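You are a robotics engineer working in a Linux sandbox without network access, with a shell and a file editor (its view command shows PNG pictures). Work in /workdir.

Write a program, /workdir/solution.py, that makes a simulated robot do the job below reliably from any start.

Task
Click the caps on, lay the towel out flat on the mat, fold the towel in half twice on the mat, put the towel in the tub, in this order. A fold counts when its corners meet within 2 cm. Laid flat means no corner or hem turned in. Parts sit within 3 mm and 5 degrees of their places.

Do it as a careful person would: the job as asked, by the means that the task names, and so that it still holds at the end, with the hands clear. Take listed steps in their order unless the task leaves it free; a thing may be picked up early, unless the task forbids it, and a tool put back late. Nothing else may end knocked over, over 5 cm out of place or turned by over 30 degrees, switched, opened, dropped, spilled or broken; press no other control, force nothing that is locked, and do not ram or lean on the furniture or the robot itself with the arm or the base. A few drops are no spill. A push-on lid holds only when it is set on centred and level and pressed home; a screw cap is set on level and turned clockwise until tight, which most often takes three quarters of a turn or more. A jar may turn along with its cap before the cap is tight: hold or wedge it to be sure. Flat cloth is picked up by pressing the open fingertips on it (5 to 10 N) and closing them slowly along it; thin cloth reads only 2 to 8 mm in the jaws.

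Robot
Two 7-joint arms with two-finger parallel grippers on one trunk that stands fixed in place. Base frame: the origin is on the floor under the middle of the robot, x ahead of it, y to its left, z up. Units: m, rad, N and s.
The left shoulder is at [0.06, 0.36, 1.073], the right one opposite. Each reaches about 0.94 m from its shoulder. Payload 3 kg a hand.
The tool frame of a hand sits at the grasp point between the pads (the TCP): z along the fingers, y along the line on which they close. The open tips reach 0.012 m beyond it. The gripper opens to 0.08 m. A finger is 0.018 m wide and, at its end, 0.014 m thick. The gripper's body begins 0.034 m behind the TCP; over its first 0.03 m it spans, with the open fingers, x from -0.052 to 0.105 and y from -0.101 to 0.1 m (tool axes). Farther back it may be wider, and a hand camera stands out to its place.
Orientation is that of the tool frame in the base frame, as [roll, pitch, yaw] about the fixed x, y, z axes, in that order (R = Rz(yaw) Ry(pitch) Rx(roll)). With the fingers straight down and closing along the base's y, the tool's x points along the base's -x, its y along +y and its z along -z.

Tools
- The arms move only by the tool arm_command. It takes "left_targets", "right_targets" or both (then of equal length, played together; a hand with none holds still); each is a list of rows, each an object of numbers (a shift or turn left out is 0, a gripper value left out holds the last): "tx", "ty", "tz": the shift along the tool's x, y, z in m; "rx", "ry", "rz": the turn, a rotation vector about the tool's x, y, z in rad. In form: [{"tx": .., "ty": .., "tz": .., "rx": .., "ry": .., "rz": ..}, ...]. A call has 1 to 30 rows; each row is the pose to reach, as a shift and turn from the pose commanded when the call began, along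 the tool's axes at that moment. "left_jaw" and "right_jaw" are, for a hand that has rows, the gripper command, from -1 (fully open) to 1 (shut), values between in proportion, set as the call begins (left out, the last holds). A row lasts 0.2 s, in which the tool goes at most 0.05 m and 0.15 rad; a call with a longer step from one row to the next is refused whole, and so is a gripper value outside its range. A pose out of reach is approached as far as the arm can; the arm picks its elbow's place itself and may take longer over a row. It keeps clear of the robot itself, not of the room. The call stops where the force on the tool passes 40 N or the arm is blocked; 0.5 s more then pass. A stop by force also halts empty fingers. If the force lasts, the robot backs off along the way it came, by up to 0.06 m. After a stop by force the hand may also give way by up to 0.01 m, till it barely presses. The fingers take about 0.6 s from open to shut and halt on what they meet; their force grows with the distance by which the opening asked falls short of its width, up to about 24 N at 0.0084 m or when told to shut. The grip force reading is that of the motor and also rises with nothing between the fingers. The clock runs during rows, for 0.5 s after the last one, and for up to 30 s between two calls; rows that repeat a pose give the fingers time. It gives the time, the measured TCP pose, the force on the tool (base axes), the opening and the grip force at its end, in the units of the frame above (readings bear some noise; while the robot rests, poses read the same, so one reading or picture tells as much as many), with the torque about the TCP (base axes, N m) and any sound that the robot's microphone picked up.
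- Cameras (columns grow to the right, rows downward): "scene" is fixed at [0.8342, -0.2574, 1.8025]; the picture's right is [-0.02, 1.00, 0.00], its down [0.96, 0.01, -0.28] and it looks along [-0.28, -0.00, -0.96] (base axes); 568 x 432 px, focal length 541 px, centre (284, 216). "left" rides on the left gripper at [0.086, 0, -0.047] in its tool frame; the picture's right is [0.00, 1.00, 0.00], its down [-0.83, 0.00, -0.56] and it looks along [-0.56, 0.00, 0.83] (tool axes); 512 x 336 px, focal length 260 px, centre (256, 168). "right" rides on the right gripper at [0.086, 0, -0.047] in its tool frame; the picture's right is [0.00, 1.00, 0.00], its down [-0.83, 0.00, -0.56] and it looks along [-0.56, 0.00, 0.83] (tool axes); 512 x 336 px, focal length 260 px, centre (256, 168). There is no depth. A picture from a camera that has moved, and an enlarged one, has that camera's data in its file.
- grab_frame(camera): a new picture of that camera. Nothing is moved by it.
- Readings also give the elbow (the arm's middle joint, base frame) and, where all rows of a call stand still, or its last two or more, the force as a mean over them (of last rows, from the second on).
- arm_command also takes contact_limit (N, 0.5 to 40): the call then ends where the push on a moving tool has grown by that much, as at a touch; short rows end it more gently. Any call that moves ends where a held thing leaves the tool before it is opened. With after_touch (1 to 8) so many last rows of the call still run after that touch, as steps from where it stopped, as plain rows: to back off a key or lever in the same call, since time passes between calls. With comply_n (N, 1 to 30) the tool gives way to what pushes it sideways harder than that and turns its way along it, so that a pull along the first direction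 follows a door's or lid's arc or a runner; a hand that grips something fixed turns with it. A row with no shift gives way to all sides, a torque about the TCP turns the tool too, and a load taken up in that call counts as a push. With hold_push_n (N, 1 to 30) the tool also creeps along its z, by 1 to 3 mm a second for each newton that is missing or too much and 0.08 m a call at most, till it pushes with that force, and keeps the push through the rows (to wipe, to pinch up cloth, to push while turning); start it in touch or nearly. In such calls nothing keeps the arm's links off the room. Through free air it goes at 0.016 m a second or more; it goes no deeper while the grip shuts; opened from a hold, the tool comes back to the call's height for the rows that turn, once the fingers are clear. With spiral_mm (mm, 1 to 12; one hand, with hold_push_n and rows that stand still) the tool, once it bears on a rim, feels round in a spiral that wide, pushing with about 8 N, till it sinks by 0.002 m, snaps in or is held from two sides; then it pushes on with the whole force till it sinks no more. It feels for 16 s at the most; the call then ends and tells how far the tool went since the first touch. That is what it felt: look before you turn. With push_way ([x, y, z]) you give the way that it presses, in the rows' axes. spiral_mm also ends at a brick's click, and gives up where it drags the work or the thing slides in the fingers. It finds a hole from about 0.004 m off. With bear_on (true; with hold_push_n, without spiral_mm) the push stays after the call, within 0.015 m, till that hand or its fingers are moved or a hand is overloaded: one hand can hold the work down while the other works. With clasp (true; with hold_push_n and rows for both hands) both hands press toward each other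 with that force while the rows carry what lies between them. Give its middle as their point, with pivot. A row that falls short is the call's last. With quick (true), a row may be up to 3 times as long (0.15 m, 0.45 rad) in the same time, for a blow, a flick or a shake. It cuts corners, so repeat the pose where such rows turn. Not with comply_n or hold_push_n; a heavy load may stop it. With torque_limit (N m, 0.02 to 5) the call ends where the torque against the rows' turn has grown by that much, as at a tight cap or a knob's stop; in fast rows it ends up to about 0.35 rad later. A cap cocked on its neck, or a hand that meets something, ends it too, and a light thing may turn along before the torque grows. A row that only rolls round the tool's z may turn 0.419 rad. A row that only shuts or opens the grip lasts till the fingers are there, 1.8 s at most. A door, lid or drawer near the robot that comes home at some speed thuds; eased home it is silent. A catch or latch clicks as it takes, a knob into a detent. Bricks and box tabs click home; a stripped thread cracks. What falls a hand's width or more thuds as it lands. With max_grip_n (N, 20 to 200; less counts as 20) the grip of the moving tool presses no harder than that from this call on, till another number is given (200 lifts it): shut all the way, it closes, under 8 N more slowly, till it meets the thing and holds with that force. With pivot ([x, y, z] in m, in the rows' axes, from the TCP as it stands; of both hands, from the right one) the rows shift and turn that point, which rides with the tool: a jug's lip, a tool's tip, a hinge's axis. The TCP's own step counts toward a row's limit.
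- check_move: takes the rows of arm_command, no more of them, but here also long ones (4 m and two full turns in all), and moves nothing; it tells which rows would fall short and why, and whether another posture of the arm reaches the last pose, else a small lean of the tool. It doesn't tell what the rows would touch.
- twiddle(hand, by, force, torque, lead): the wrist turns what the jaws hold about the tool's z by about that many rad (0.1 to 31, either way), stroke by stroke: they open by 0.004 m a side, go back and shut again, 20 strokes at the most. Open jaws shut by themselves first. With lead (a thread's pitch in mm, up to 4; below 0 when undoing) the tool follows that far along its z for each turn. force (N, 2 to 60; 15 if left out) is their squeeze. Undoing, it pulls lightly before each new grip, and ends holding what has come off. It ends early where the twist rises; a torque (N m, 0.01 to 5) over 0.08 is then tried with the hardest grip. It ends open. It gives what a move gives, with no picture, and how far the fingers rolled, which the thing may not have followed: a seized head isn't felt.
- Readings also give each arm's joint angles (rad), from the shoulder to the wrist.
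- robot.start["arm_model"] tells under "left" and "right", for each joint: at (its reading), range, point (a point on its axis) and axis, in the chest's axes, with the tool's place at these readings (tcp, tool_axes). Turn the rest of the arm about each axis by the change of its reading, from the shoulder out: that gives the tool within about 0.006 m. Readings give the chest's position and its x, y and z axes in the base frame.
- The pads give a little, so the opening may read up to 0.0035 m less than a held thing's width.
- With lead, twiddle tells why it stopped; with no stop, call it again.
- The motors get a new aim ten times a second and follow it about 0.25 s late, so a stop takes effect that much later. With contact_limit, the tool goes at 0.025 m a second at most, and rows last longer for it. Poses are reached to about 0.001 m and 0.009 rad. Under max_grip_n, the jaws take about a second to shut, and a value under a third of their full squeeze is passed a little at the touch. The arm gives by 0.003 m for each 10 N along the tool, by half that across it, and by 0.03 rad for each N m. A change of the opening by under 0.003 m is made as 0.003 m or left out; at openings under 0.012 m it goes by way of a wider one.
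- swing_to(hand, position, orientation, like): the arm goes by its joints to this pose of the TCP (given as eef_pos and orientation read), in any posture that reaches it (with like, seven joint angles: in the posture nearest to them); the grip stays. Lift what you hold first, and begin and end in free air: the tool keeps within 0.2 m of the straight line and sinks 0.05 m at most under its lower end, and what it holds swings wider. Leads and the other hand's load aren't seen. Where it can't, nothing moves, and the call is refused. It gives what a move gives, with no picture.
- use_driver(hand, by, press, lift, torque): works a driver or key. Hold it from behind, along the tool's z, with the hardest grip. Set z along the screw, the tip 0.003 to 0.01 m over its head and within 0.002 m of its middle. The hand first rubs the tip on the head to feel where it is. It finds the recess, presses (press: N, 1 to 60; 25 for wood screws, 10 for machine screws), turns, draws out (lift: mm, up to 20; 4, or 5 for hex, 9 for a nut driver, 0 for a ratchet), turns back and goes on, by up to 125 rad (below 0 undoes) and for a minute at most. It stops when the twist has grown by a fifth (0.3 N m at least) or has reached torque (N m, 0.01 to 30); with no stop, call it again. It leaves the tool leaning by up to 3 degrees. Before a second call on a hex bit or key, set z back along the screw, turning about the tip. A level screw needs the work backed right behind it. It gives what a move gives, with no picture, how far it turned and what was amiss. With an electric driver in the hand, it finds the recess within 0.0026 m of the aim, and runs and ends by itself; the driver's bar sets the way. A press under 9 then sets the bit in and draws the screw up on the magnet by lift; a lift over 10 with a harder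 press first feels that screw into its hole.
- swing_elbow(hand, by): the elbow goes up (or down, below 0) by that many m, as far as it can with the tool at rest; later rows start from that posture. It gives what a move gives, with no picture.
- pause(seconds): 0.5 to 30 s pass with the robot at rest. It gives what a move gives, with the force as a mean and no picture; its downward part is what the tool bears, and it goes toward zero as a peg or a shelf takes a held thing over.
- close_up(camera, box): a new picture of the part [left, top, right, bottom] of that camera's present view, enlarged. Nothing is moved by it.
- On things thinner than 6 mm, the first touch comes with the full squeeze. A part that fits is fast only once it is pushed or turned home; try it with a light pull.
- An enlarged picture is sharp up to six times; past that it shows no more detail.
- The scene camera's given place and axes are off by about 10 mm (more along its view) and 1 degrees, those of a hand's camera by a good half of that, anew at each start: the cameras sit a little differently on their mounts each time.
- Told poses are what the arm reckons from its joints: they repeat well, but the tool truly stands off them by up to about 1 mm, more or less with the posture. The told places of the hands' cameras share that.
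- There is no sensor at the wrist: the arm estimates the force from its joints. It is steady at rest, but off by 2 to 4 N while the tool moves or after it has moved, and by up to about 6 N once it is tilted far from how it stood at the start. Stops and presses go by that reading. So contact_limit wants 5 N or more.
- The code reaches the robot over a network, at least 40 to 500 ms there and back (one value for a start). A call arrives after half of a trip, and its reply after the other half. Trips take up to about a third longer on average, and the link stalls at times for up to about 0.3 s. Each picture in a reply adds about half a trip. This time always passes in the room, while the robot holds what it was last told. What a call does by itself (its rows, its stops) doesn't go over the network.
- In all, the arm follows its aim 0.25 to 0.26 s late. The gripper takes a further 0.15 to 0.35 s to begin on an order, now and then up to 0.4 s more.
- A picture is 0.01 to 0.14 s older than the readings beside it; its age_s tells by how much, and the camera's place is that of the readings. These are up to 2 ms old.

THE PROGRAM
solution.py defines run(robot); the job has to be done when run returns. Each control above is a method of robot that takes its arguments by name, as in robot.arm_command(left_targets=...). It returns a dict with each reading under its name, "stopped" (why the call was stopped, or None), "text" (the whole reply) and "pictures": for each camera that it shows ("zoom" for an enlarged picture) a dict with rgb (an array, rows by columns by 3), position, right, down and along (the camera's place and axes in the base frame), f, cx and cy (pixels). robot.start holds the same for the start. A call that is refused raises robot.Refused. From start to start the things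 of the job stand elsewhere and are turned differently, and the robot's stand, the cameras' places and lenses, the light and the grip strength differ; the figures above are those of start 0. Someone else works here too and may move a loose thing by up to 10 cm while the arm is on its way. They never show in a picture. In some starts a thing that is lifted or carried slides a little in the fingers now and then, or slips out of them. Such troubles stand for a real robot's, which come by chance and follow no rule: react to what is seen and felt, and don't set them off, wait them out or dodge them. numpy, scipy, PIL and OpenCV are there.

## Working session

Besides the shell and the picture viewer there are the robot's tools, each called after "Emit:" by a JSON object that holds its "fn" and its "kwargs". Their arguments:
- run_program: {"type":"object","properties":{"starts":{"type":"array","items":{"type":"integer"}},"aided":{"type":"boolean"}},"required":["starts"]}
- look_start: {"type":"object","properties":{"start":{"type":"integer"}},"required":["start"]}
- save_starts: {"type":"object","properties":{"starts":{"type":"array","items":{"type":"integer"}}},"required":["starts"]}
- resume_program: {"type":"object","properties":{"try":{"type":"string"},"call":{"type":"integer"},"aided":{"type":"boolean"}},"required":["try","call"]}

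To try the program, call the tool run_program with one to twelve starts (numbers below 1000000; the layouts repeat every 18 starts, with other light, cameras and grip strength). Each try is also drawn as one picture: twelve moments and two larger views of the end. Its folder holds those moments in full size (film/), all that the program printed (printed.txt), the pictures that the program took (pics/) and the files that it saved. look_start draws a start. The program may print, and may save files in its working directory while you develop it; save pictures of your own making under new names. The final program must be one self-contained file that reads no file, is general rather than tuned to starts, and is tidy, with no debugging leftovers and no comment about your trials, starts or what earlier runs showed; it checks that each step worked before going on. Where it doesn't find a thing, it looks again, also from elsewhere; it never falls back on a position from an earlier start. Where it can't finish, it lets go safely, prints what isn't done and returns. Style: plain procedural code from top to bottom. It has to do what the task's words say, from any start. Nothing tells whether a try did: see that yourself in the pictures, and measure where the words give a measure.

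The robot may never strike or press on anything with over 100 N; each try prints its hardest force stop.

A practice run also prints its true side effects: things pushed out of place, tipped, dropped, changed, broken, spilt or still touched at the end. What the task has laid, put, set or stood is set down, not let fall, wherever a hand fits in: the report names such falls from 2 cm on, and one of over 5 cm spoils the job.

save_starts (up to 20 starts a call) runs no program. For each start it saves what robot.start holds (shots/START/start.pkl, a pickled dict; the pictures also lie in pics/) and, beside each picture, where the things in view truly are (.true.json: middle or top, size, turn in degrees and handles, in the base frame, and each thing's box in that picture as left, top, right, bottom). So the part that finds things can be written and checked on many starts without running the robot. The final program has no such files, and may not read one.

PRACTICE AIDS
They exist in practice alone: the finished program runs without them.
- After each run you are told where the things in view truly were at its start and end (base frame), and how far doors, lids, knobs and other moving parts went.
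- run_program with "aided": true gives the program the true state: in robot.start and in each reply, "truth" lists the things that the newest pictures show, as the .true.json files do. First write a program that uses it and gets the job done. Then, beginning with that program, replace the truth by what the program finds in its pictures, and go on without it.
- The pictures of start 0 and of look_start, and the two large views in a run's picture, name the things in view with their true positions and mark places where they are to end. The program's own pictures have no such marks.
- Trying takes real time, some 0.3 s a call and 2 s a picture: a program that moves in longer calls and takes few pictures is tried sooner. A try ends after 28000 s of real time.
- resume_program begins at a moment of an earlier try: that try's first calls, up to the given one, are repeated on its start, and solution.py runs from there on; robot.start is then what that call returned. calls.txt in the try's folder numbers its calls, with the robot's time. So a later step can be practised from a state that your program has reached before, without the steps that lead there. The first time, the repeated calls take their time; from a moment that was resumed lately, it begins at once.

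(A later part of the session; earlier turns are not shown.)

View /workdir/pics/m1.png

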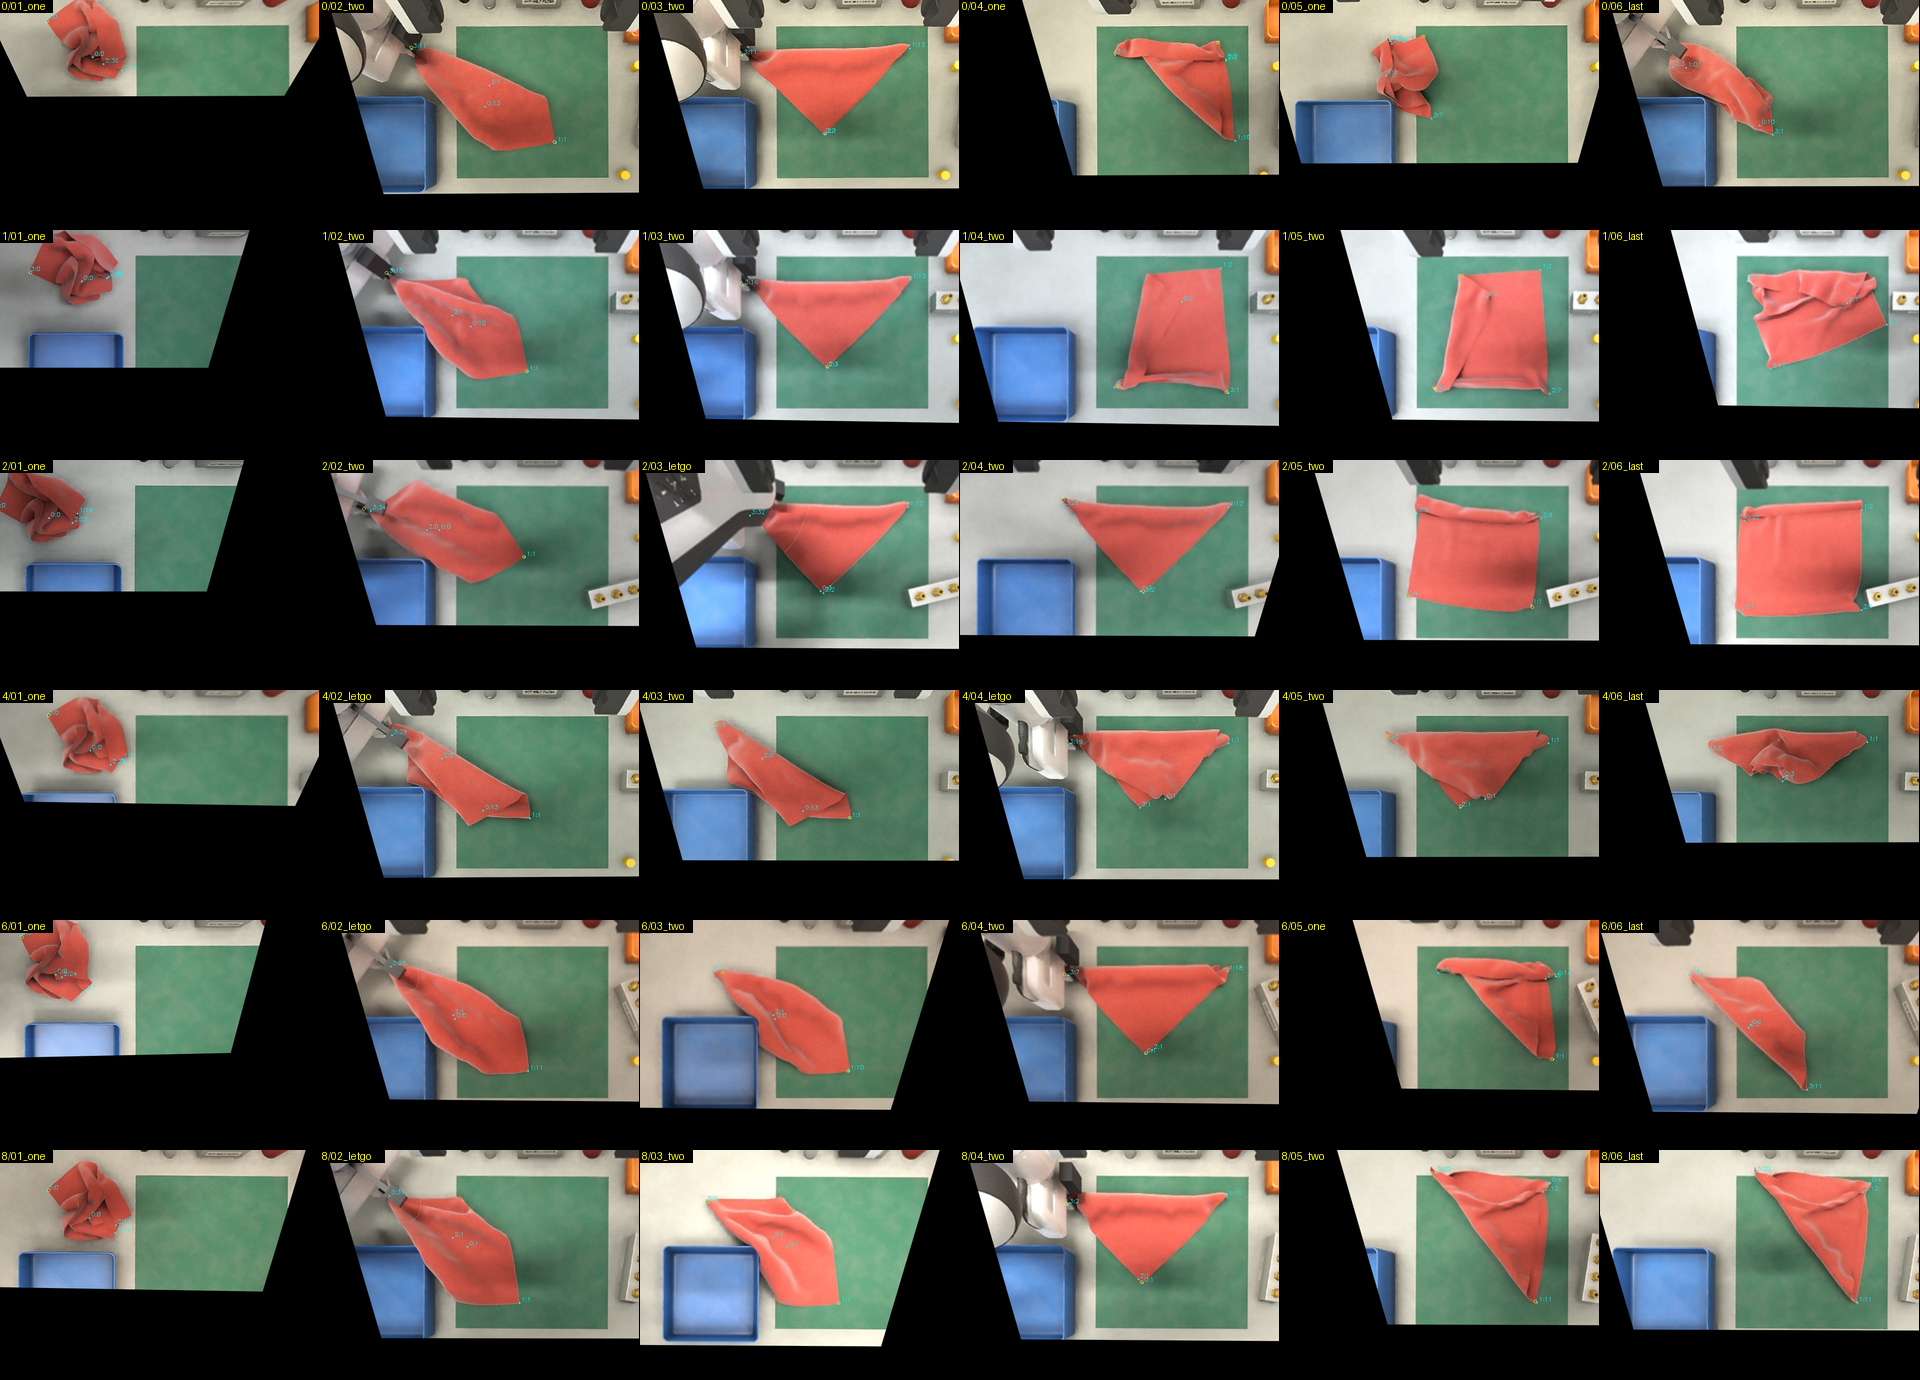

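View /workdir/pics/m.png

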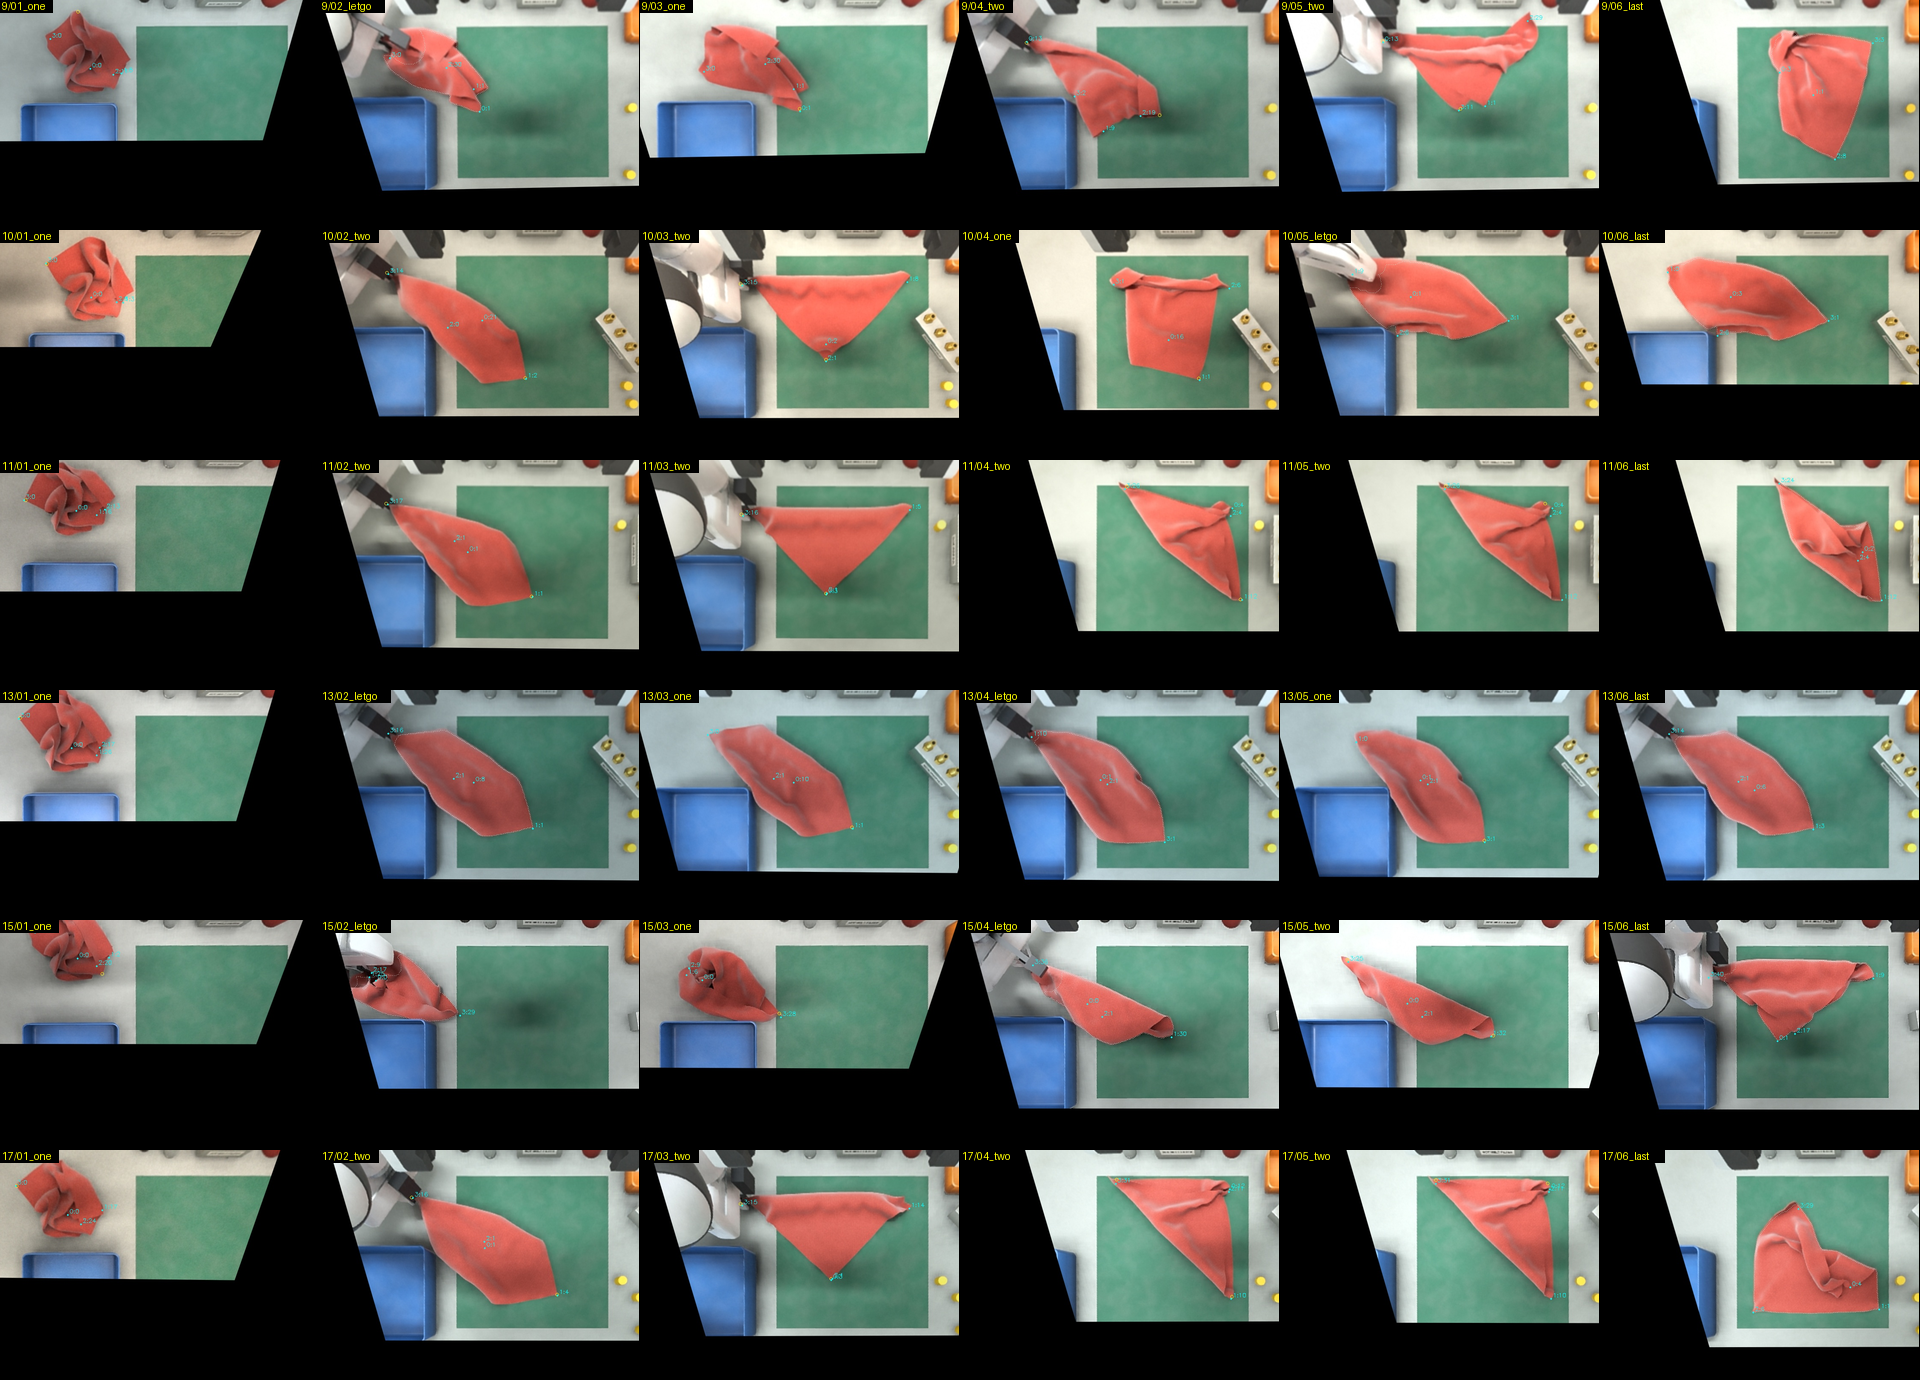

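```bash
cd /workdir; ls; ls src dev | head -100; wc -l src/*.py dev/zc.py dev/dev.py; cat src/a_base.py
```

```text
__pycache__
cache
dev
pics
runs
shots
solution.py
src
start0
dev:
a_base_geo.py
c_cloth_v1.py
c_cloth_v2.py
cache.py
dev.py
fl.py
grid.py
kin.py
lg.py
lib0.py
lock0
lock1
lock10
lock11
lock2
lock3
lock4
lock5
lock6
lock7
lock8
lock9
logp.py
mk.sh
mont.py
notes.sh
off.py
st.py
t1.py
t10.py
t2.py
t3.py
t4.py
t5.py
t6.py
t7.py
t8.py
t9.py
t_kin.py
viz.py
w1.py
w2.py
x1.py
x2.py
x3.py
x4.py
x5.py
x6.py
x7.py
x8.py
y1.py
y2.py
y3.py
y4.py
z1.py
z2.py
z3.py
z4.py
z5.py
z6.py
z7.py
z8.py
zc.py

src:
a_base.py
b_caps.py
c_cloth.py
d_fold.py
  512 src/a_base.py
  265 src/b_caps.py
  461 src/c_cloth.py
   23 src/d_fold.py
   73 dev/zc.py
  107 dev/dev.py
 1441 total
"""Click the port caps on, lay the towel flat on the mat, fold it twice and put it in the tub.

A hand's pose is [x, y, z, yaw, lean_x, lean_y]: the TCP, the turn about the vertical (0: closing
along y, camera on the robot's side) and how far the fingers lean toward +x and +y (rad).
"""
import itertools
from types import SimpleNamespace

import cv2
import numpy as np
from scipy.optimize import least_squares
from scipy.spatial.transform import Rotation

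TABLE = 0.74
MAT_TOP = 0.741
MAT_SIDE = 0.36
TIP = 0.012                     # the fingertips reach this far beyond the TCP
SIDES = ("left", "right")
OTHER = {"left": "right", "right": "left"}
INWARD = {"left": -1, "right": 1}
CHEST = np.array([0.0, 0.0, 1.073])
SHOULDER = {side: CHEST + [0.06, -0.36 * INWARD[side], 0.0] for side in SIDES}
FINGERS_DOWN = np.diag([-1.0, 1.0, -1.0])

# The bench around the mat's middle, as boxes (x from, x to, y from, y to, top).
BENCH = np.array([
    [-2.0, 2.0, -1.0, -0.395, 3.0],         # wall
    [-0.35, 1.0, 0.555, 1.5, 0.88],         # side counter
    [-0.15, 0.6, 0.585, 1.5, 0.96],         # things on the counter
    [0.05, 0.6, 0.61, 1.5, 1.22],           # press
    [0.33, 0.7, -0.21, 0.21, 1.01],         # leaflet
    [0.22, 0.27, -0.165, -0.115, 0.815],    # filter bell
    [0.22, 0.29, -0.09, 0.06, 0.78],        # filter base
    [0.245, 0.265, -0.025, -0.005, 0.867],  # its stem
    [0.22, 0.25, 0.085, 0.115, 0.79],       # new screen
    [0.235, 0.265, 0.145, 0.175, 0.79],     # burnt screen
    [0.26, 0.30, 0.20, 0.24, 0.751],        # screen retainer
    [0.135, 0.225, -0.33, -0.21, 0.77],     # scrap tray
])

W = SimpleNamespace()           # the robot, its last readings and what has been found so far


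class Unfinished(Exception):
    """A step could not be done."""


# ---------------------------------------------------------------- geometry

def unit(v):
    v = np.asarray(v, float)
    return v / max(np.linalg.norm(v), 1e-9)


def heading(v):
    return float(np.arctan2(v[1], v[0]))


def toward(angle):
    return np.array([np.cos(angle), np.sin(angle)])


def left_of(v):
    return np.array([-v[1], v[0]])


def wrap(angle, period=2 * np.pi):
    return (angle + period / 2) % period - period / 2


def pose_at(xy, z, yaw=0.0, lean=(0.0, 0.0)):
    return np.array([xy[0], xy[1], z, yaw, lean[0], lean[1]], float)


def raised(pose, by):
    return pose + [0, 0, by, 0, 0, 0]


def axes_of(pose):
    """The tool's axes at a pose, or at each of several."""
    pose = np.asarray(pose)
    lean = Rotation.from_rotvec(pose[..., [5, 4, 3]] * [1, -1, 0])
    return (lean * Rotation.from_rotvec(pose[..., 3:4] * [0, 0, 1])).as_matrix() @ FINGERS_DOWN


# ---------------------------------------------------------------- room for the arms

def arm_frames(side, joints):
    """For rows of joint angles: a point on each joint's axis, the axes, the TCP and the tool's axes."""
    model = W.robot.start["arm_model"][side]
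    turn, shift = np.tile(np.eye(3), (len(joints), 1, 1)), np.tile(CHEST, (len(joints), 1))
    points, axes = [], []
    for angle, point, axis in zip((joints - model["at"]).T, model["point"], model["axis"]):
        points.append(turn @ point + shift)
        axes.append(turn @ axis)
        cross = np.cross(np.eye(3), axis)
        angle = angle[:, None, None]
        turn = turn @ (np.eye(3) + np.sin(angle) * cross + (1 - np.cos(angle)) * (cross @ cross))
        shift = points[-1] - turn @ point
    return (np.stack(points, 1), np.stack(axes, 1), turn @ model["tcp"] + shift,
            turn @ np.transpose(model["tool_axes"]))


def posture(side, poses, tuck=0.0):
    """Joint angles for poses, with the elbow up and `tuck` m inward, and how far each falls short."""
    poses = np.atleast_2d(poses)
    wanted, limits = axes_of(poses), np.array(W.robot.start["arm_model"][side]["range"])
    out = poses[:, :2] - 0.207 * wanted[:, :2, 2] - SHOULDER[side][:2]
    bearing = np.arctan2(out[:, 1], out[:, 0])
    inward = INWARD[side] * np.c_[-np.sin(bearing), np.cos(bearing), 0 * bearing]
    joints = np.tile([8 * tuck, 0.4, -8 * tuck, 2.0, 0.0, 0.8, 0.0], (len(poses), 1))
    joints[:, 0] += INWARD[side] * bearing
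    joints[:, 6] += INWARD[side] * (bearing - poses[:, 3])
    easy = np.diag([0, 0, 0.002, 0, 0.004, 0, 0])
    for _ in range(16):
        points, axes, tcp, tool = arm_frames(side, joints)
        miss = np.c_[poses[:, :3] - tcp, 0.15 * np.cross(tool, wanted, axis=1).sum(2)]
        elbow = np.cross(axes, points[:, 3:4] - points) @ inward[..., None] * (np.arange(7) < 3)[:, None]
        slopes = np.concatenate([np.cross(axes, tcp[:, None] - points), 0.3 * axes, 0.06 * elbow,
                                 np.broadcast_to(easy, (len(poses), 7, 7))], 2)
        errors = np.c_[miss, 0.06 * (tuck - ((points[:, 3] - SHOULDER[side]) * inward).sum(1)), -joints @ easy]
        change = np.linalg.solve(slopes @ slopes.transpose(0, 2, 1) + 2e-5 * np.eye(7), slopes @ errors[..., None])[..., 0]
        joints = joints + change / np.maximum(1, abs(change).max(1, keepdims=True) / 0.4)
        joints = np.clip(joints, limits[:, 0] + [0.1, 0.1, 0.1, 0.55, 0.1, 0.1, 0.1], limits[:, 1] - 0.06)
    return joints, np.linalg.norm(miss, axis=1)


def followed(side, joints, start, end):
    """The postures that the arm passes on a straight way, and how far it falls short at the end."""
    limits = np.array(W.robot.start["arm_model"][side]["range"])
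    steps = 2 + int(np.linalg.norm(end[:3] - start[:3]) / 0.02 + np.linalg.norm(end[3:] - start[3:]) / 0.1)
    poses, path = np.linspace(start, end, steps), []
    for position, wanted in zip(poses[:, :3], axes_of(poses)):
        for _ in range(3):
            points, axes, tcp, tool = (part[0] for part in arm_frames(side, joints[None]))
            miss = np.r_[position - tcp, 0.5 * np.cross(tool, wanted, axis=0).sum(1)]
            free = (joints > limits[:, 0]) & (joints < limits[:, 1])
            slopes = np.c_[np.cross(axes, tcp - points), axes] * np.where(free, 1, 0.1)[:, None]
            change = slopes @ np.linalg.solve(slopes.T @ slopes + 1e-4 * np.eye(6), miss)
            joints = np.clip(joints + change * np.where(free, 1, 0.1), limits[:, 0], limits[:, 1])
        path.append(joints)
    return np.array(path), float(np.linalg.norm(miss * [1, 1, 1, 0.2, 0.2, 0.2]))


def hand_balls(gap):
    """Balls (x, y, z, radius) in tool axes that cover the hand; the last six are the fingers."""
    balls = [(x, y, z, 0.008) for x in (-0.018, 0.018) for y in np.linspace(-0.093, 0.093, 11)
             for z in (-0.042, -0.09)]
    balls += [(-0.044, y, z, 0.008) for y in (-0.01, 0.01) for z in (-0.046, -0.07)]
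    balls += [(0.09, 0, -0.054, 0.02), (0.055, 0, -0.068, 0.012), (0, 0, -0.13, 0.048)]
    balls += [(0, way * (gap / 2 + out), z, 0.009) for way in (-1, 1)
              for out, z in ((0.006, 0.002), (0.008, -0.012), (0.016, -0.027))]
    return np.array(balls)


def arm_balls(side, joints, gap):
    """For rows of joint angles, the centres and radii of balls that cover the links and the hand."""
    points, axes, tcp, tool = arm_frames(side, joints)
    elbow, wrist, forearm, along = points[:, 3], points[:, 5], INWARD[side] * axes[:, 4], tool[..., 2]
    across = -INWARD[side] * np.cross(along, tcp - wrist) / 0.088
    links = [(tcp - 0.207 * along, 0.05), (tcp - 0.257 * along, 0.048), (wrist, 0.06),
             (wrist + 0.075 * across, 0.055), (wrist - 0.12 * forearm + 0.07 * across, 0.04),
             (wrist - 0.24 * forearm, 0.065), (elbow + 0.065 * axes[:, 3], 0.065),
             (elbow - 0.065 * axes[:, 3], 0.065)]
    hand = hand_balls(gap)
    centres = np.concatenate([np.stack([centre for centre, _ in links], 1),
                              tcp[:, None] + hand[:, :3] @ tool.transpose(0, 2, 1)], 1)
    return centres, np.r_[[radius + 0.01 for _, radius in links], hand[:, 3]]


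def box_gap(centres, radii, boxes):
    """For each set of balls, the least distance to boxes that stand up from the floor."""
    p = centres[..., None, :]
    d = np.stack([np.maximum(boxes[:, 0] - p[..., 0], p[..., 0] - boxes[:, 1]),
                  np.maximum(boxes[:, 2] - p[..., 1], p[..., 1] - boxes[:, 3]),
                  p[..., 2] - boxes[:, 4]], -1)
    outside = np.linalg.norm(np.maximum(d, 0), axis=-1) + np.minimum(d.max(-1), 0)
    return (outside - radii[:, None]).min((-1, -2))


def clearance(side, joints, gap=0.0, things=None):
    """For rows of joint angles, the arm's least distance from the bench and the things on it."""
    centres, radii = arm_balls(side, joints, gap)
    gaps = [box_gap(centres - [*W.mat, 0], radii, BENCH), (centres[..., 2] - radii)[:, :-6].min(1) - TABLE + 0.004]
    for middle, yaw, boxes in W.things.values() if things is None else things:
        turn = Rotation.from_rotvec([0, 0, yaw]).as_matrix()
        gaps.append(box_gap((centres - [*middle, 0]) @ turn, radii, boxes))
    return np.min(gaps, 0)


def room(side, poses, gap=0.0, things=None, tuck=0.0):
    """The clearance at each pose; below zero also where the pose is out of reach."""
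    joints, miss = posture(side, poses, tuck)
    return np.where(miss < 0.001, clearance(side, joints, gap, things), -0.01 - miss)


def room_between(joints):
    """The least distance between the two arms, for rows of joint angles ({side: rows})."""
    (a, a_radii), (b, b_radii) = (arm_balls(side, np.atleast_2d(joints[side]), 0.05) for side in SIDES)
    return (np.linalg.norm(a[:, :, None] - b[:, None], axis=-1) - a_radii[:, None] - b_radii).min((1, 2))


def way_room(ways, starts):
    """The least room that the arms have on their ways ({side: poses}) from postures ({side: joints})."""
    paths, space = {side: joints_of(side) for side in SIDES}, 0.012
    for side, way in ways.items():
        path = [starts[side][None]]
        for start, end in zip(way, way[1:]):
            leg, miss = followed(side, path[-1][-1], start, end)
            path.append(leg[np.linspace(0, len(leg) - 1, 7, dtype=int)[1:]])
            space = min(space, 0.012 - 3 * max(miss - 0.002, 0))
        paths[side] = np.vstack(path)
        space = min(space, clearance(side, paths[side], 0.03).min())
    return min(space, room_between(paths).min())


def within_reach(side, pose):
    """The pose, leaned away from the shoulder as far as is needed to reach it."""
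    out = unit(pose[:2] - SHOULDER[side][:2])
    leaned = pose + np.outer(np.arange(0, 1.2, 0.05), [0, 0, 0, 0, *out])
    if np.linalg.norm(pose[:3] - SHOULDER[side]) < 0.55:
        return pose
    return leaned[np.maximum(posture(side, leaned)[1], 0.0008).argmin()]


# ---------------------------------------------------------------- motion

def call(control, **arguments):
    reply = getattr(W.robot, control)(**arguments)
    W.now.update(reply)
    W.snaps += "snap" in reply.get("heard", "")
    return reply


def measured(side):
    axes = Rotation.from_euler("xyz", W.now[side + "_orientation"]).as_matrix()
    return np.array(W.now[side + "_eef_pos"]), axes


def joints_of(side):
    return np.array(W.now[side + "_joint angles"])


def pose_of(side):
    position, axes = measured(side)
    lean = unit(axes[:2, 2]) * np.arccos(np.clip(-axes[2, 2], -1, 1))
    upright = axes_of(pose_at((0, 0), 0, 0, lean)) @ FINGERS_DOWN
    yaw = heading(-(upright.T @ axes)[:, 0])
    guess = heading(position - SHOULDER[side]) - INWARD[side] * joints_of(side)[6]
    return np.array([*position, guess + wrap(yaw - guess), *lean])


def opening(side):
    return W.now[side + "_finger_gap"]


def jaw_value(gap):
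    return float(np.clip(1 - gap / 0.04, -1, 1))


def row_to(origin, pose):
    position, axes = origin
    shift = axes.T @ (pose[:3] - position)
    turn = Rotation.from_matrix(axes.T @ axes_of(pose)).as_rotvec()
    return dict(zip(("tx", "ty", "tz", "rx", "ry", "rz"), map(float, (*shift, *turn))))


def move(ways, step=0.045, gaps=None, rest=0, **options):
    """Take hands through their poses together ({side: poses}); returns why it stopped, if it did."""
    ways = {side: np.vstack([pose_of(side), poses]) for side, poses in ways.items()}
    legs = np.diff(np.stack(list(ways.values())), axis=1)
    cost = np.maximum(np.linalg.norm(legs[..., :3], axis=-1) / step,
                      np.linalg.norm(legs[..., 3:], axis=-1) / 0.13).max(0) + 1e-6
    knots = np.r_[0, np.cumsum(cost)]
    times = np.linspace(0, knots[-1], int(np.ceil(knots[-1])) + 1)[1:]
    times = np.r_[times, [knots[-1]] * rest]
    paths = {side: np.stack([np.interp(times, knots, column) for column in way.T], 1)
             for side, way in ways.items()}
    origins = {side: measured(side) for side in ways}
    options.update({side + "_jaw": jaw_value(gap) for side, gap in (gaps or {}).items()})
    for first in range(0, len(times), 30):
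        part = {side: path[first:first + 30] for side, path in paths.items()}
        rows = {side + "_targets": [row_to(origins[side], pose) for pose in part[side]] for side in ways}
        stopped = call("arm_command", **rows, **options)["stopped"]
        if stopped:
            return stopped
        origins = {side: (part[side][-1, :3], axes_of(part[side][-1])) for side in ways}
    return None


def stand(sides, rows=1, gap=None, **options):
    """Keep hands where they are for some rows, with a new opening if one is given."""
    for side in sides:
        options[side + "_targets"] = [{"tz": 0.0}] * rows
        if gap is not None:
            options[side + "_jaw"] = jaw_value(gap)
    return call("arm_command", **options)


def swing(side, pose, joints):
    """Take a hand to a pose by its joints, so that the arm ends in a known posture."""
    angles = Rotation.from_matrix(axes_of(pose)).as_euler("xyz")
    try:
        call("swing_to", hand=side, position=pose[:3].tolist(), orientation=angles.tolist(), like=joints.tolist())
    except W.robot.Refused as e:
        say('REFUSED', e)
        move({side: pose})


def travel(side, goal, gap=None, height=0.90, tuck=0.0, above=0.0):
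    """Take a hand to a pose, or to a point `above` it, by a way that is clear of the room and the other arm."""
    here, hover, ways = pose_of(side), raised(goal, above), []
    arrived = followed(side, posture(side, goal, tuck)[0][0], goal, hover)[0][-1]
    for lift, inset in ((0, 0), (0, 0.05), (0.03, 0.05), (0.03, 0.1), (0.08, 0.1), (0.15, 0.15)):
        ends, legs, short = [], [], 0.0
        for pose, joints in ((here, joints_of(side)), (hover, arrived)):
            end = pose.copy()
            if end[2] < height + lift + 0.03 * bool(inset):
                end[:3] = *(end[:2] + inset * unit(W.mat + [-0.05, 0] - end[:2])), max(end[2], height + lift)
                end = within_reach(side, end)
            leg, miss = followed(side, joints, pose, end)
            ends, legs, short = ends + [end], legs + [leg], max(short, miss - 0.002)
        path = np.vstack([legs[0][1:], np.linspace(legs[0][-1], legs[1][-1], 16), legs[1][:0:-1]])
        crossing = slice(len(legs[0]), len(legs[0]) + 14)
        space = min(clearance(side, path[crossing], 0.06).min(), clearance(side, path).min() + 0.012, 0.012,
                    room_between({side: path, OTHER[side]: joints_of(OTHER[side])}).min() + 0.02) - 3 * short
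        ways.append((space, ends, legs[1][-1]))
        if space == 0.012:
            break
    space, ends, joints = max(ways, key=lambda way: way[0])
    if space < 0.008: say('tight way', space)
    if np.linalg.norm(ends[0] - here) > 0.005:
        move({side: ends[0]})
    swing(side, ends[1], joints)
    if gap is not None or np.linalg.norm(ends[1] - hover) > 0.001:
        move({side: hover}, gaps=None if gap is None else {side: gap})


def parking(side):
    """A pose from which the arm hides nothing on the mat and leaves the other arm its room."""
    if side == "left":
        return pose_at((0.42, max(W.mat[1] + 0.42, 0.2)), 1.05)
    return pose_at((0.44, min(W.mat[1] - 0.22, -0.37)), 1.02)


def holds_cloth(side):
    return 0.0011 < opening(side) < 0.013


def park(*sides):
    """Take hands out of the way, unless they hold the towel."""
    for side in sides:
        if not holds_cloth(side) and np.linalg.norm(pose_of(side)[:3] - parking(side)[:3]) > 0.01:
            travel(side, parking(side))


# ---------------------------------------------------------------- cameras

def colour_cast(rgb):
    """The tint that a camera gives to the grey things which fill most of its view."""
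    pixels = cv2.blur(rgb.astype(np.float32), (5, 5))[::4, ::4].reshape(-1, 3)
    pixels = pixels[(pixels.min(1) > 50) & (pixels.max(1) < 245)]
    tints, cast = pixels / pixels.mean(1, keepdims=True), np.ones(3, np.float32)
    for spread in (0.16, 0.08, 0.04):
        grey = abs(tints - cast).max(1) < spread
        if grey.sum() > 100:
            cast = np.median(tints[grey], 0)
    return cast


def corrected(picture, camera, error=None):
    """A picture with its camera's true place, from the error of the mount (turn, shift)."""
    error = W.error[camera] if error is None else error
    axes = np.stack([picture["right"], picture["down"], picture["along"]], 1)
    return SimpleNamespace(rgb=picture["rgb"], told=picture, camera=camera, f=picture["f"],
                           centre=np.array([picture["cx"], picture["cy"]]) - 0.5,
                           eye=picture["position"] + axes @ error[3:],
                           axes=axes @ cv2.Rodrigues(np.array(error[:3], float))[0])


def look(camera):
    return corrected(call("grab_frame", camera=camera)["pictures"][camera], camera)


def expected_view(side, position, axes):
    """The camera of a hand whose tool is at this position, with these axes."""
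    start = W.robot.start
    view = corrected(start["pictures"][side], side)
    turn = axes @ Rotation.from_euler("xyz", start[side + "_orientation"]).as_matrix().T
    view.eye, view.axes = position + turn @ (view.eye - start[side + "_eef_pos"]), turn @ view.axes
    return view


def close_look(camera, points, margin):
    """An enlarged picture of the part of a hand camera's view that holds the points."""
    view = expected_view(camera, *measured(camera))
    pixels, size = project(view, points), np.array(view.rgb.shape[1::-1])
    low = np.clip(pixels.min(0) - margin, 0, size - 40)
    high = np.clip(pixels.max(0) + margin, low + 40, size)
    reply = call("close_up", camera=camera, box=[int(v) for v in (*low, *high)])
    return corrected(reply["pictures"]["zoom"], camera)


def project(view, points):
    local = (np.asarray(points, float) - view.eye) @ view.axes
    return view.centre + view.f * local[..., :2] / np.maximum(local[..., 2:], 1e-3)


def on_plane(view, pixels, z):
    flat = (np.asarray(pixels, float) - view.centre) / view.f
    rays = np.concatenate([flat, np.ones_like(flat[..., :1])], -1) @ view.axes.T
    return view.eye[:2] + rays[..., :2] * (z - view.eye[2]) / np.minimum(rays[..., 2:], -1e-3)


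def from_above(view, image, corner, size, z, cell):
    """An image of the view laid onto the plane at z: rows run along x, columns along y."""
    x, y = np.meshgrid(*(corner[i] + np.arange(0, size[i], cell) for i in (0, 1)), indexing="ij")
    pixels = project(view, np.stack([x, y, np.full_like(x, z)], -1)).astype(np.float32)
    return cv2.remap(image, pixels[..., 0], pixels[..., 1], cv2.INTER_LINEAR)


def channels(view):
    smooth = cv2.GaussianBlur(view.rgb.astype(np.float32), (0, 0), 0.7) / W.cast[view.camera]
    return smooth[..., 0], smooth[..., 1], smooth[..., 2]


def contours_of(mask, least=0):
    found = cv2.findContours(mask.astype(np.uint8), cv2.RETR_EXTERNAL, cv2.CHAIN_APPROX_NONE)[0]
    return sorted((c[:, 0] for c in found if cv2.contourArea(c) > least), key=cv2.contourArea, reverse=True)


def looking(side, target, yaw, distance, slant):
    """The pose from which the hand's camera sees a point, looking `slant` off the vertical."""
    pose = pose_at(target, 0, yaw, (slant - 0.597) * toward(yaw))
    sight = np.r_[np.sin(slant) * toward(yaw), -np.cos(slant)]
    pose[:3] = np.r_[target[:2], TABLE] - distance * sight - axes_of(pose) @ [0.086, 0, -0.047]
    return within_reach(side, pose)


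# ---------------------------------------------------------------- the mat, and the cameras' true places

def greenness(view):
    r, g, b = channels(view)
    return np.where(g > 0.93 * b, (g - r) / (g + r + 10), 0).astype(np.float32)


def rough_mat(views):
    """The middle of the square that holds the most green, or None."""
    corner, cell = np.array([0.1, -1.0]), 0.004
    green = np.max([from_above(view, greenness(view), corner, (1.0, 1.6), MAT_TOP, cell) > 0.16
                    for view in views], 0)
    cover = cv2.blur(green.astype(np.float32), (int(MAT_SIDE / cell),) * 2, borderType=cv2.BORDER_CONSTANT)
    if cover.max() < 0.4:
        return None
    return corner + cell * np.argwhere(cover > cover.max() - 0.01).mean(0)


def mat_edge(view):
    """Pixels on the outline of the mat."""
    r, g, _ = channels(view)
    excess = (g - r) * cv2.dilate(np.uint8(greenness(view) > 0.16), np.ones((5, 5)))
    plateau = cv2.dilate(cv2.blur(excess, (3, 3)), np.ones((9, 9)))
    outline = contours_of(cv2.resize(excess - 0.5 * plateau, None, fx=2, fy=2) > 0)[0][::6] / 2 - 0.25
    inside = (outline > 2).all(1) & (outline < np.array(view.rgb.shape[1::-1]) - 3).all(1)
    return outline[inside]


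def fit_cameras(views):
    """Fit the mat's place, the hand cameras' mounts and the blur of edges to the mat's outline."""
    edges = [(SIDES.index(view.camera), view.told, mat_edge(view)) for view in views]

    def misfit(x):
        parts = [x[2:3] / 0.002, x[3:15] / np.tile([0.02] * 3 + [0.01] * 3, 2) * 0.3]
        for index, told, pixels in edges:
            view = corrected(told, SIDES[index], x[3 + 6 * index:9 + 6 * index])
            points = on_plane(view, pixels, MAT_TOP)
            local = (points - x[:2]) @ np.array([toward(x[2]), left_of(toward(x[2]))]).T
            distance = np.hypot(np.linalg.norm(points - view.eye[:2], axis=1), view.eye[2] - MAT_TOP)
            parts.append((abs(local).max(1) - MAT_SIDE / 2) * view.f / distance + 100 * x[15])
        return np.concatenate(parts)

    x = np.r_[W.mat, 0, W.error["left"], W.error["right"], 0.005]
    for scale in (10, 3, 1, 0.5):
        x = least_squares(misfit, x, loss="cauchy", f_scale=scale, x_scale=0.01, max_nfev=25).x
    W.mat, W.error["left"], W.error["right"] = x[:2], x[3:9], x[9:15]
    return np.mean(abs(misfit(x)) < 1)


def find_mat():
    views = [corrected(W.robot.start["pictures"][name], name) for name in W.error]
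    W.mat = rough_mat(views)
    if W.mat is None:
        move({side: pose_at((0.42, SHOULDER[side][1] * 0.9), 1.12) for side in SIDES})
        W.mat = rough_mat([look(name) for name in W.error])
    if W.mat is None:
        raise Unfinished("the mat was not found")
    sights = {"left": [((-0.05, 0.06), -1.5, 0.40), ((-0.08, 0.08), -0.8, 0.36), ((-0.13, 0.14), 0.3, 0.2)],
              "right": [((-0.05, -0.03), 0.0, 0.42), ((-0.10, 0.02), 1.2, 0.30), ((-0.12, -0.13), -1.2, 0.2)]}
    views = []
    for side in SIDES:
        park(OTHER[side])
        for offset, yaw, distance in sights[side]:
            travel(side, looking(side, W.mat + offset, yaw, distance, 0.5))
            views.append(look(side))
    if fit_cameras(views) < 0.5:
        raise Unfinished("the mat's outline does not fit the pictures")


def begin(robot):
    W.robot, W.now, W.things, W.snaps = robot, dict(robot.start), {}, 0
    W.error = {name: np.zeros(6) for name in ("scene", *SIDES)}
    W.cast = {name: colour_cast(robot.start["pictures"][name]["rgb"]) for name in W.error}
```

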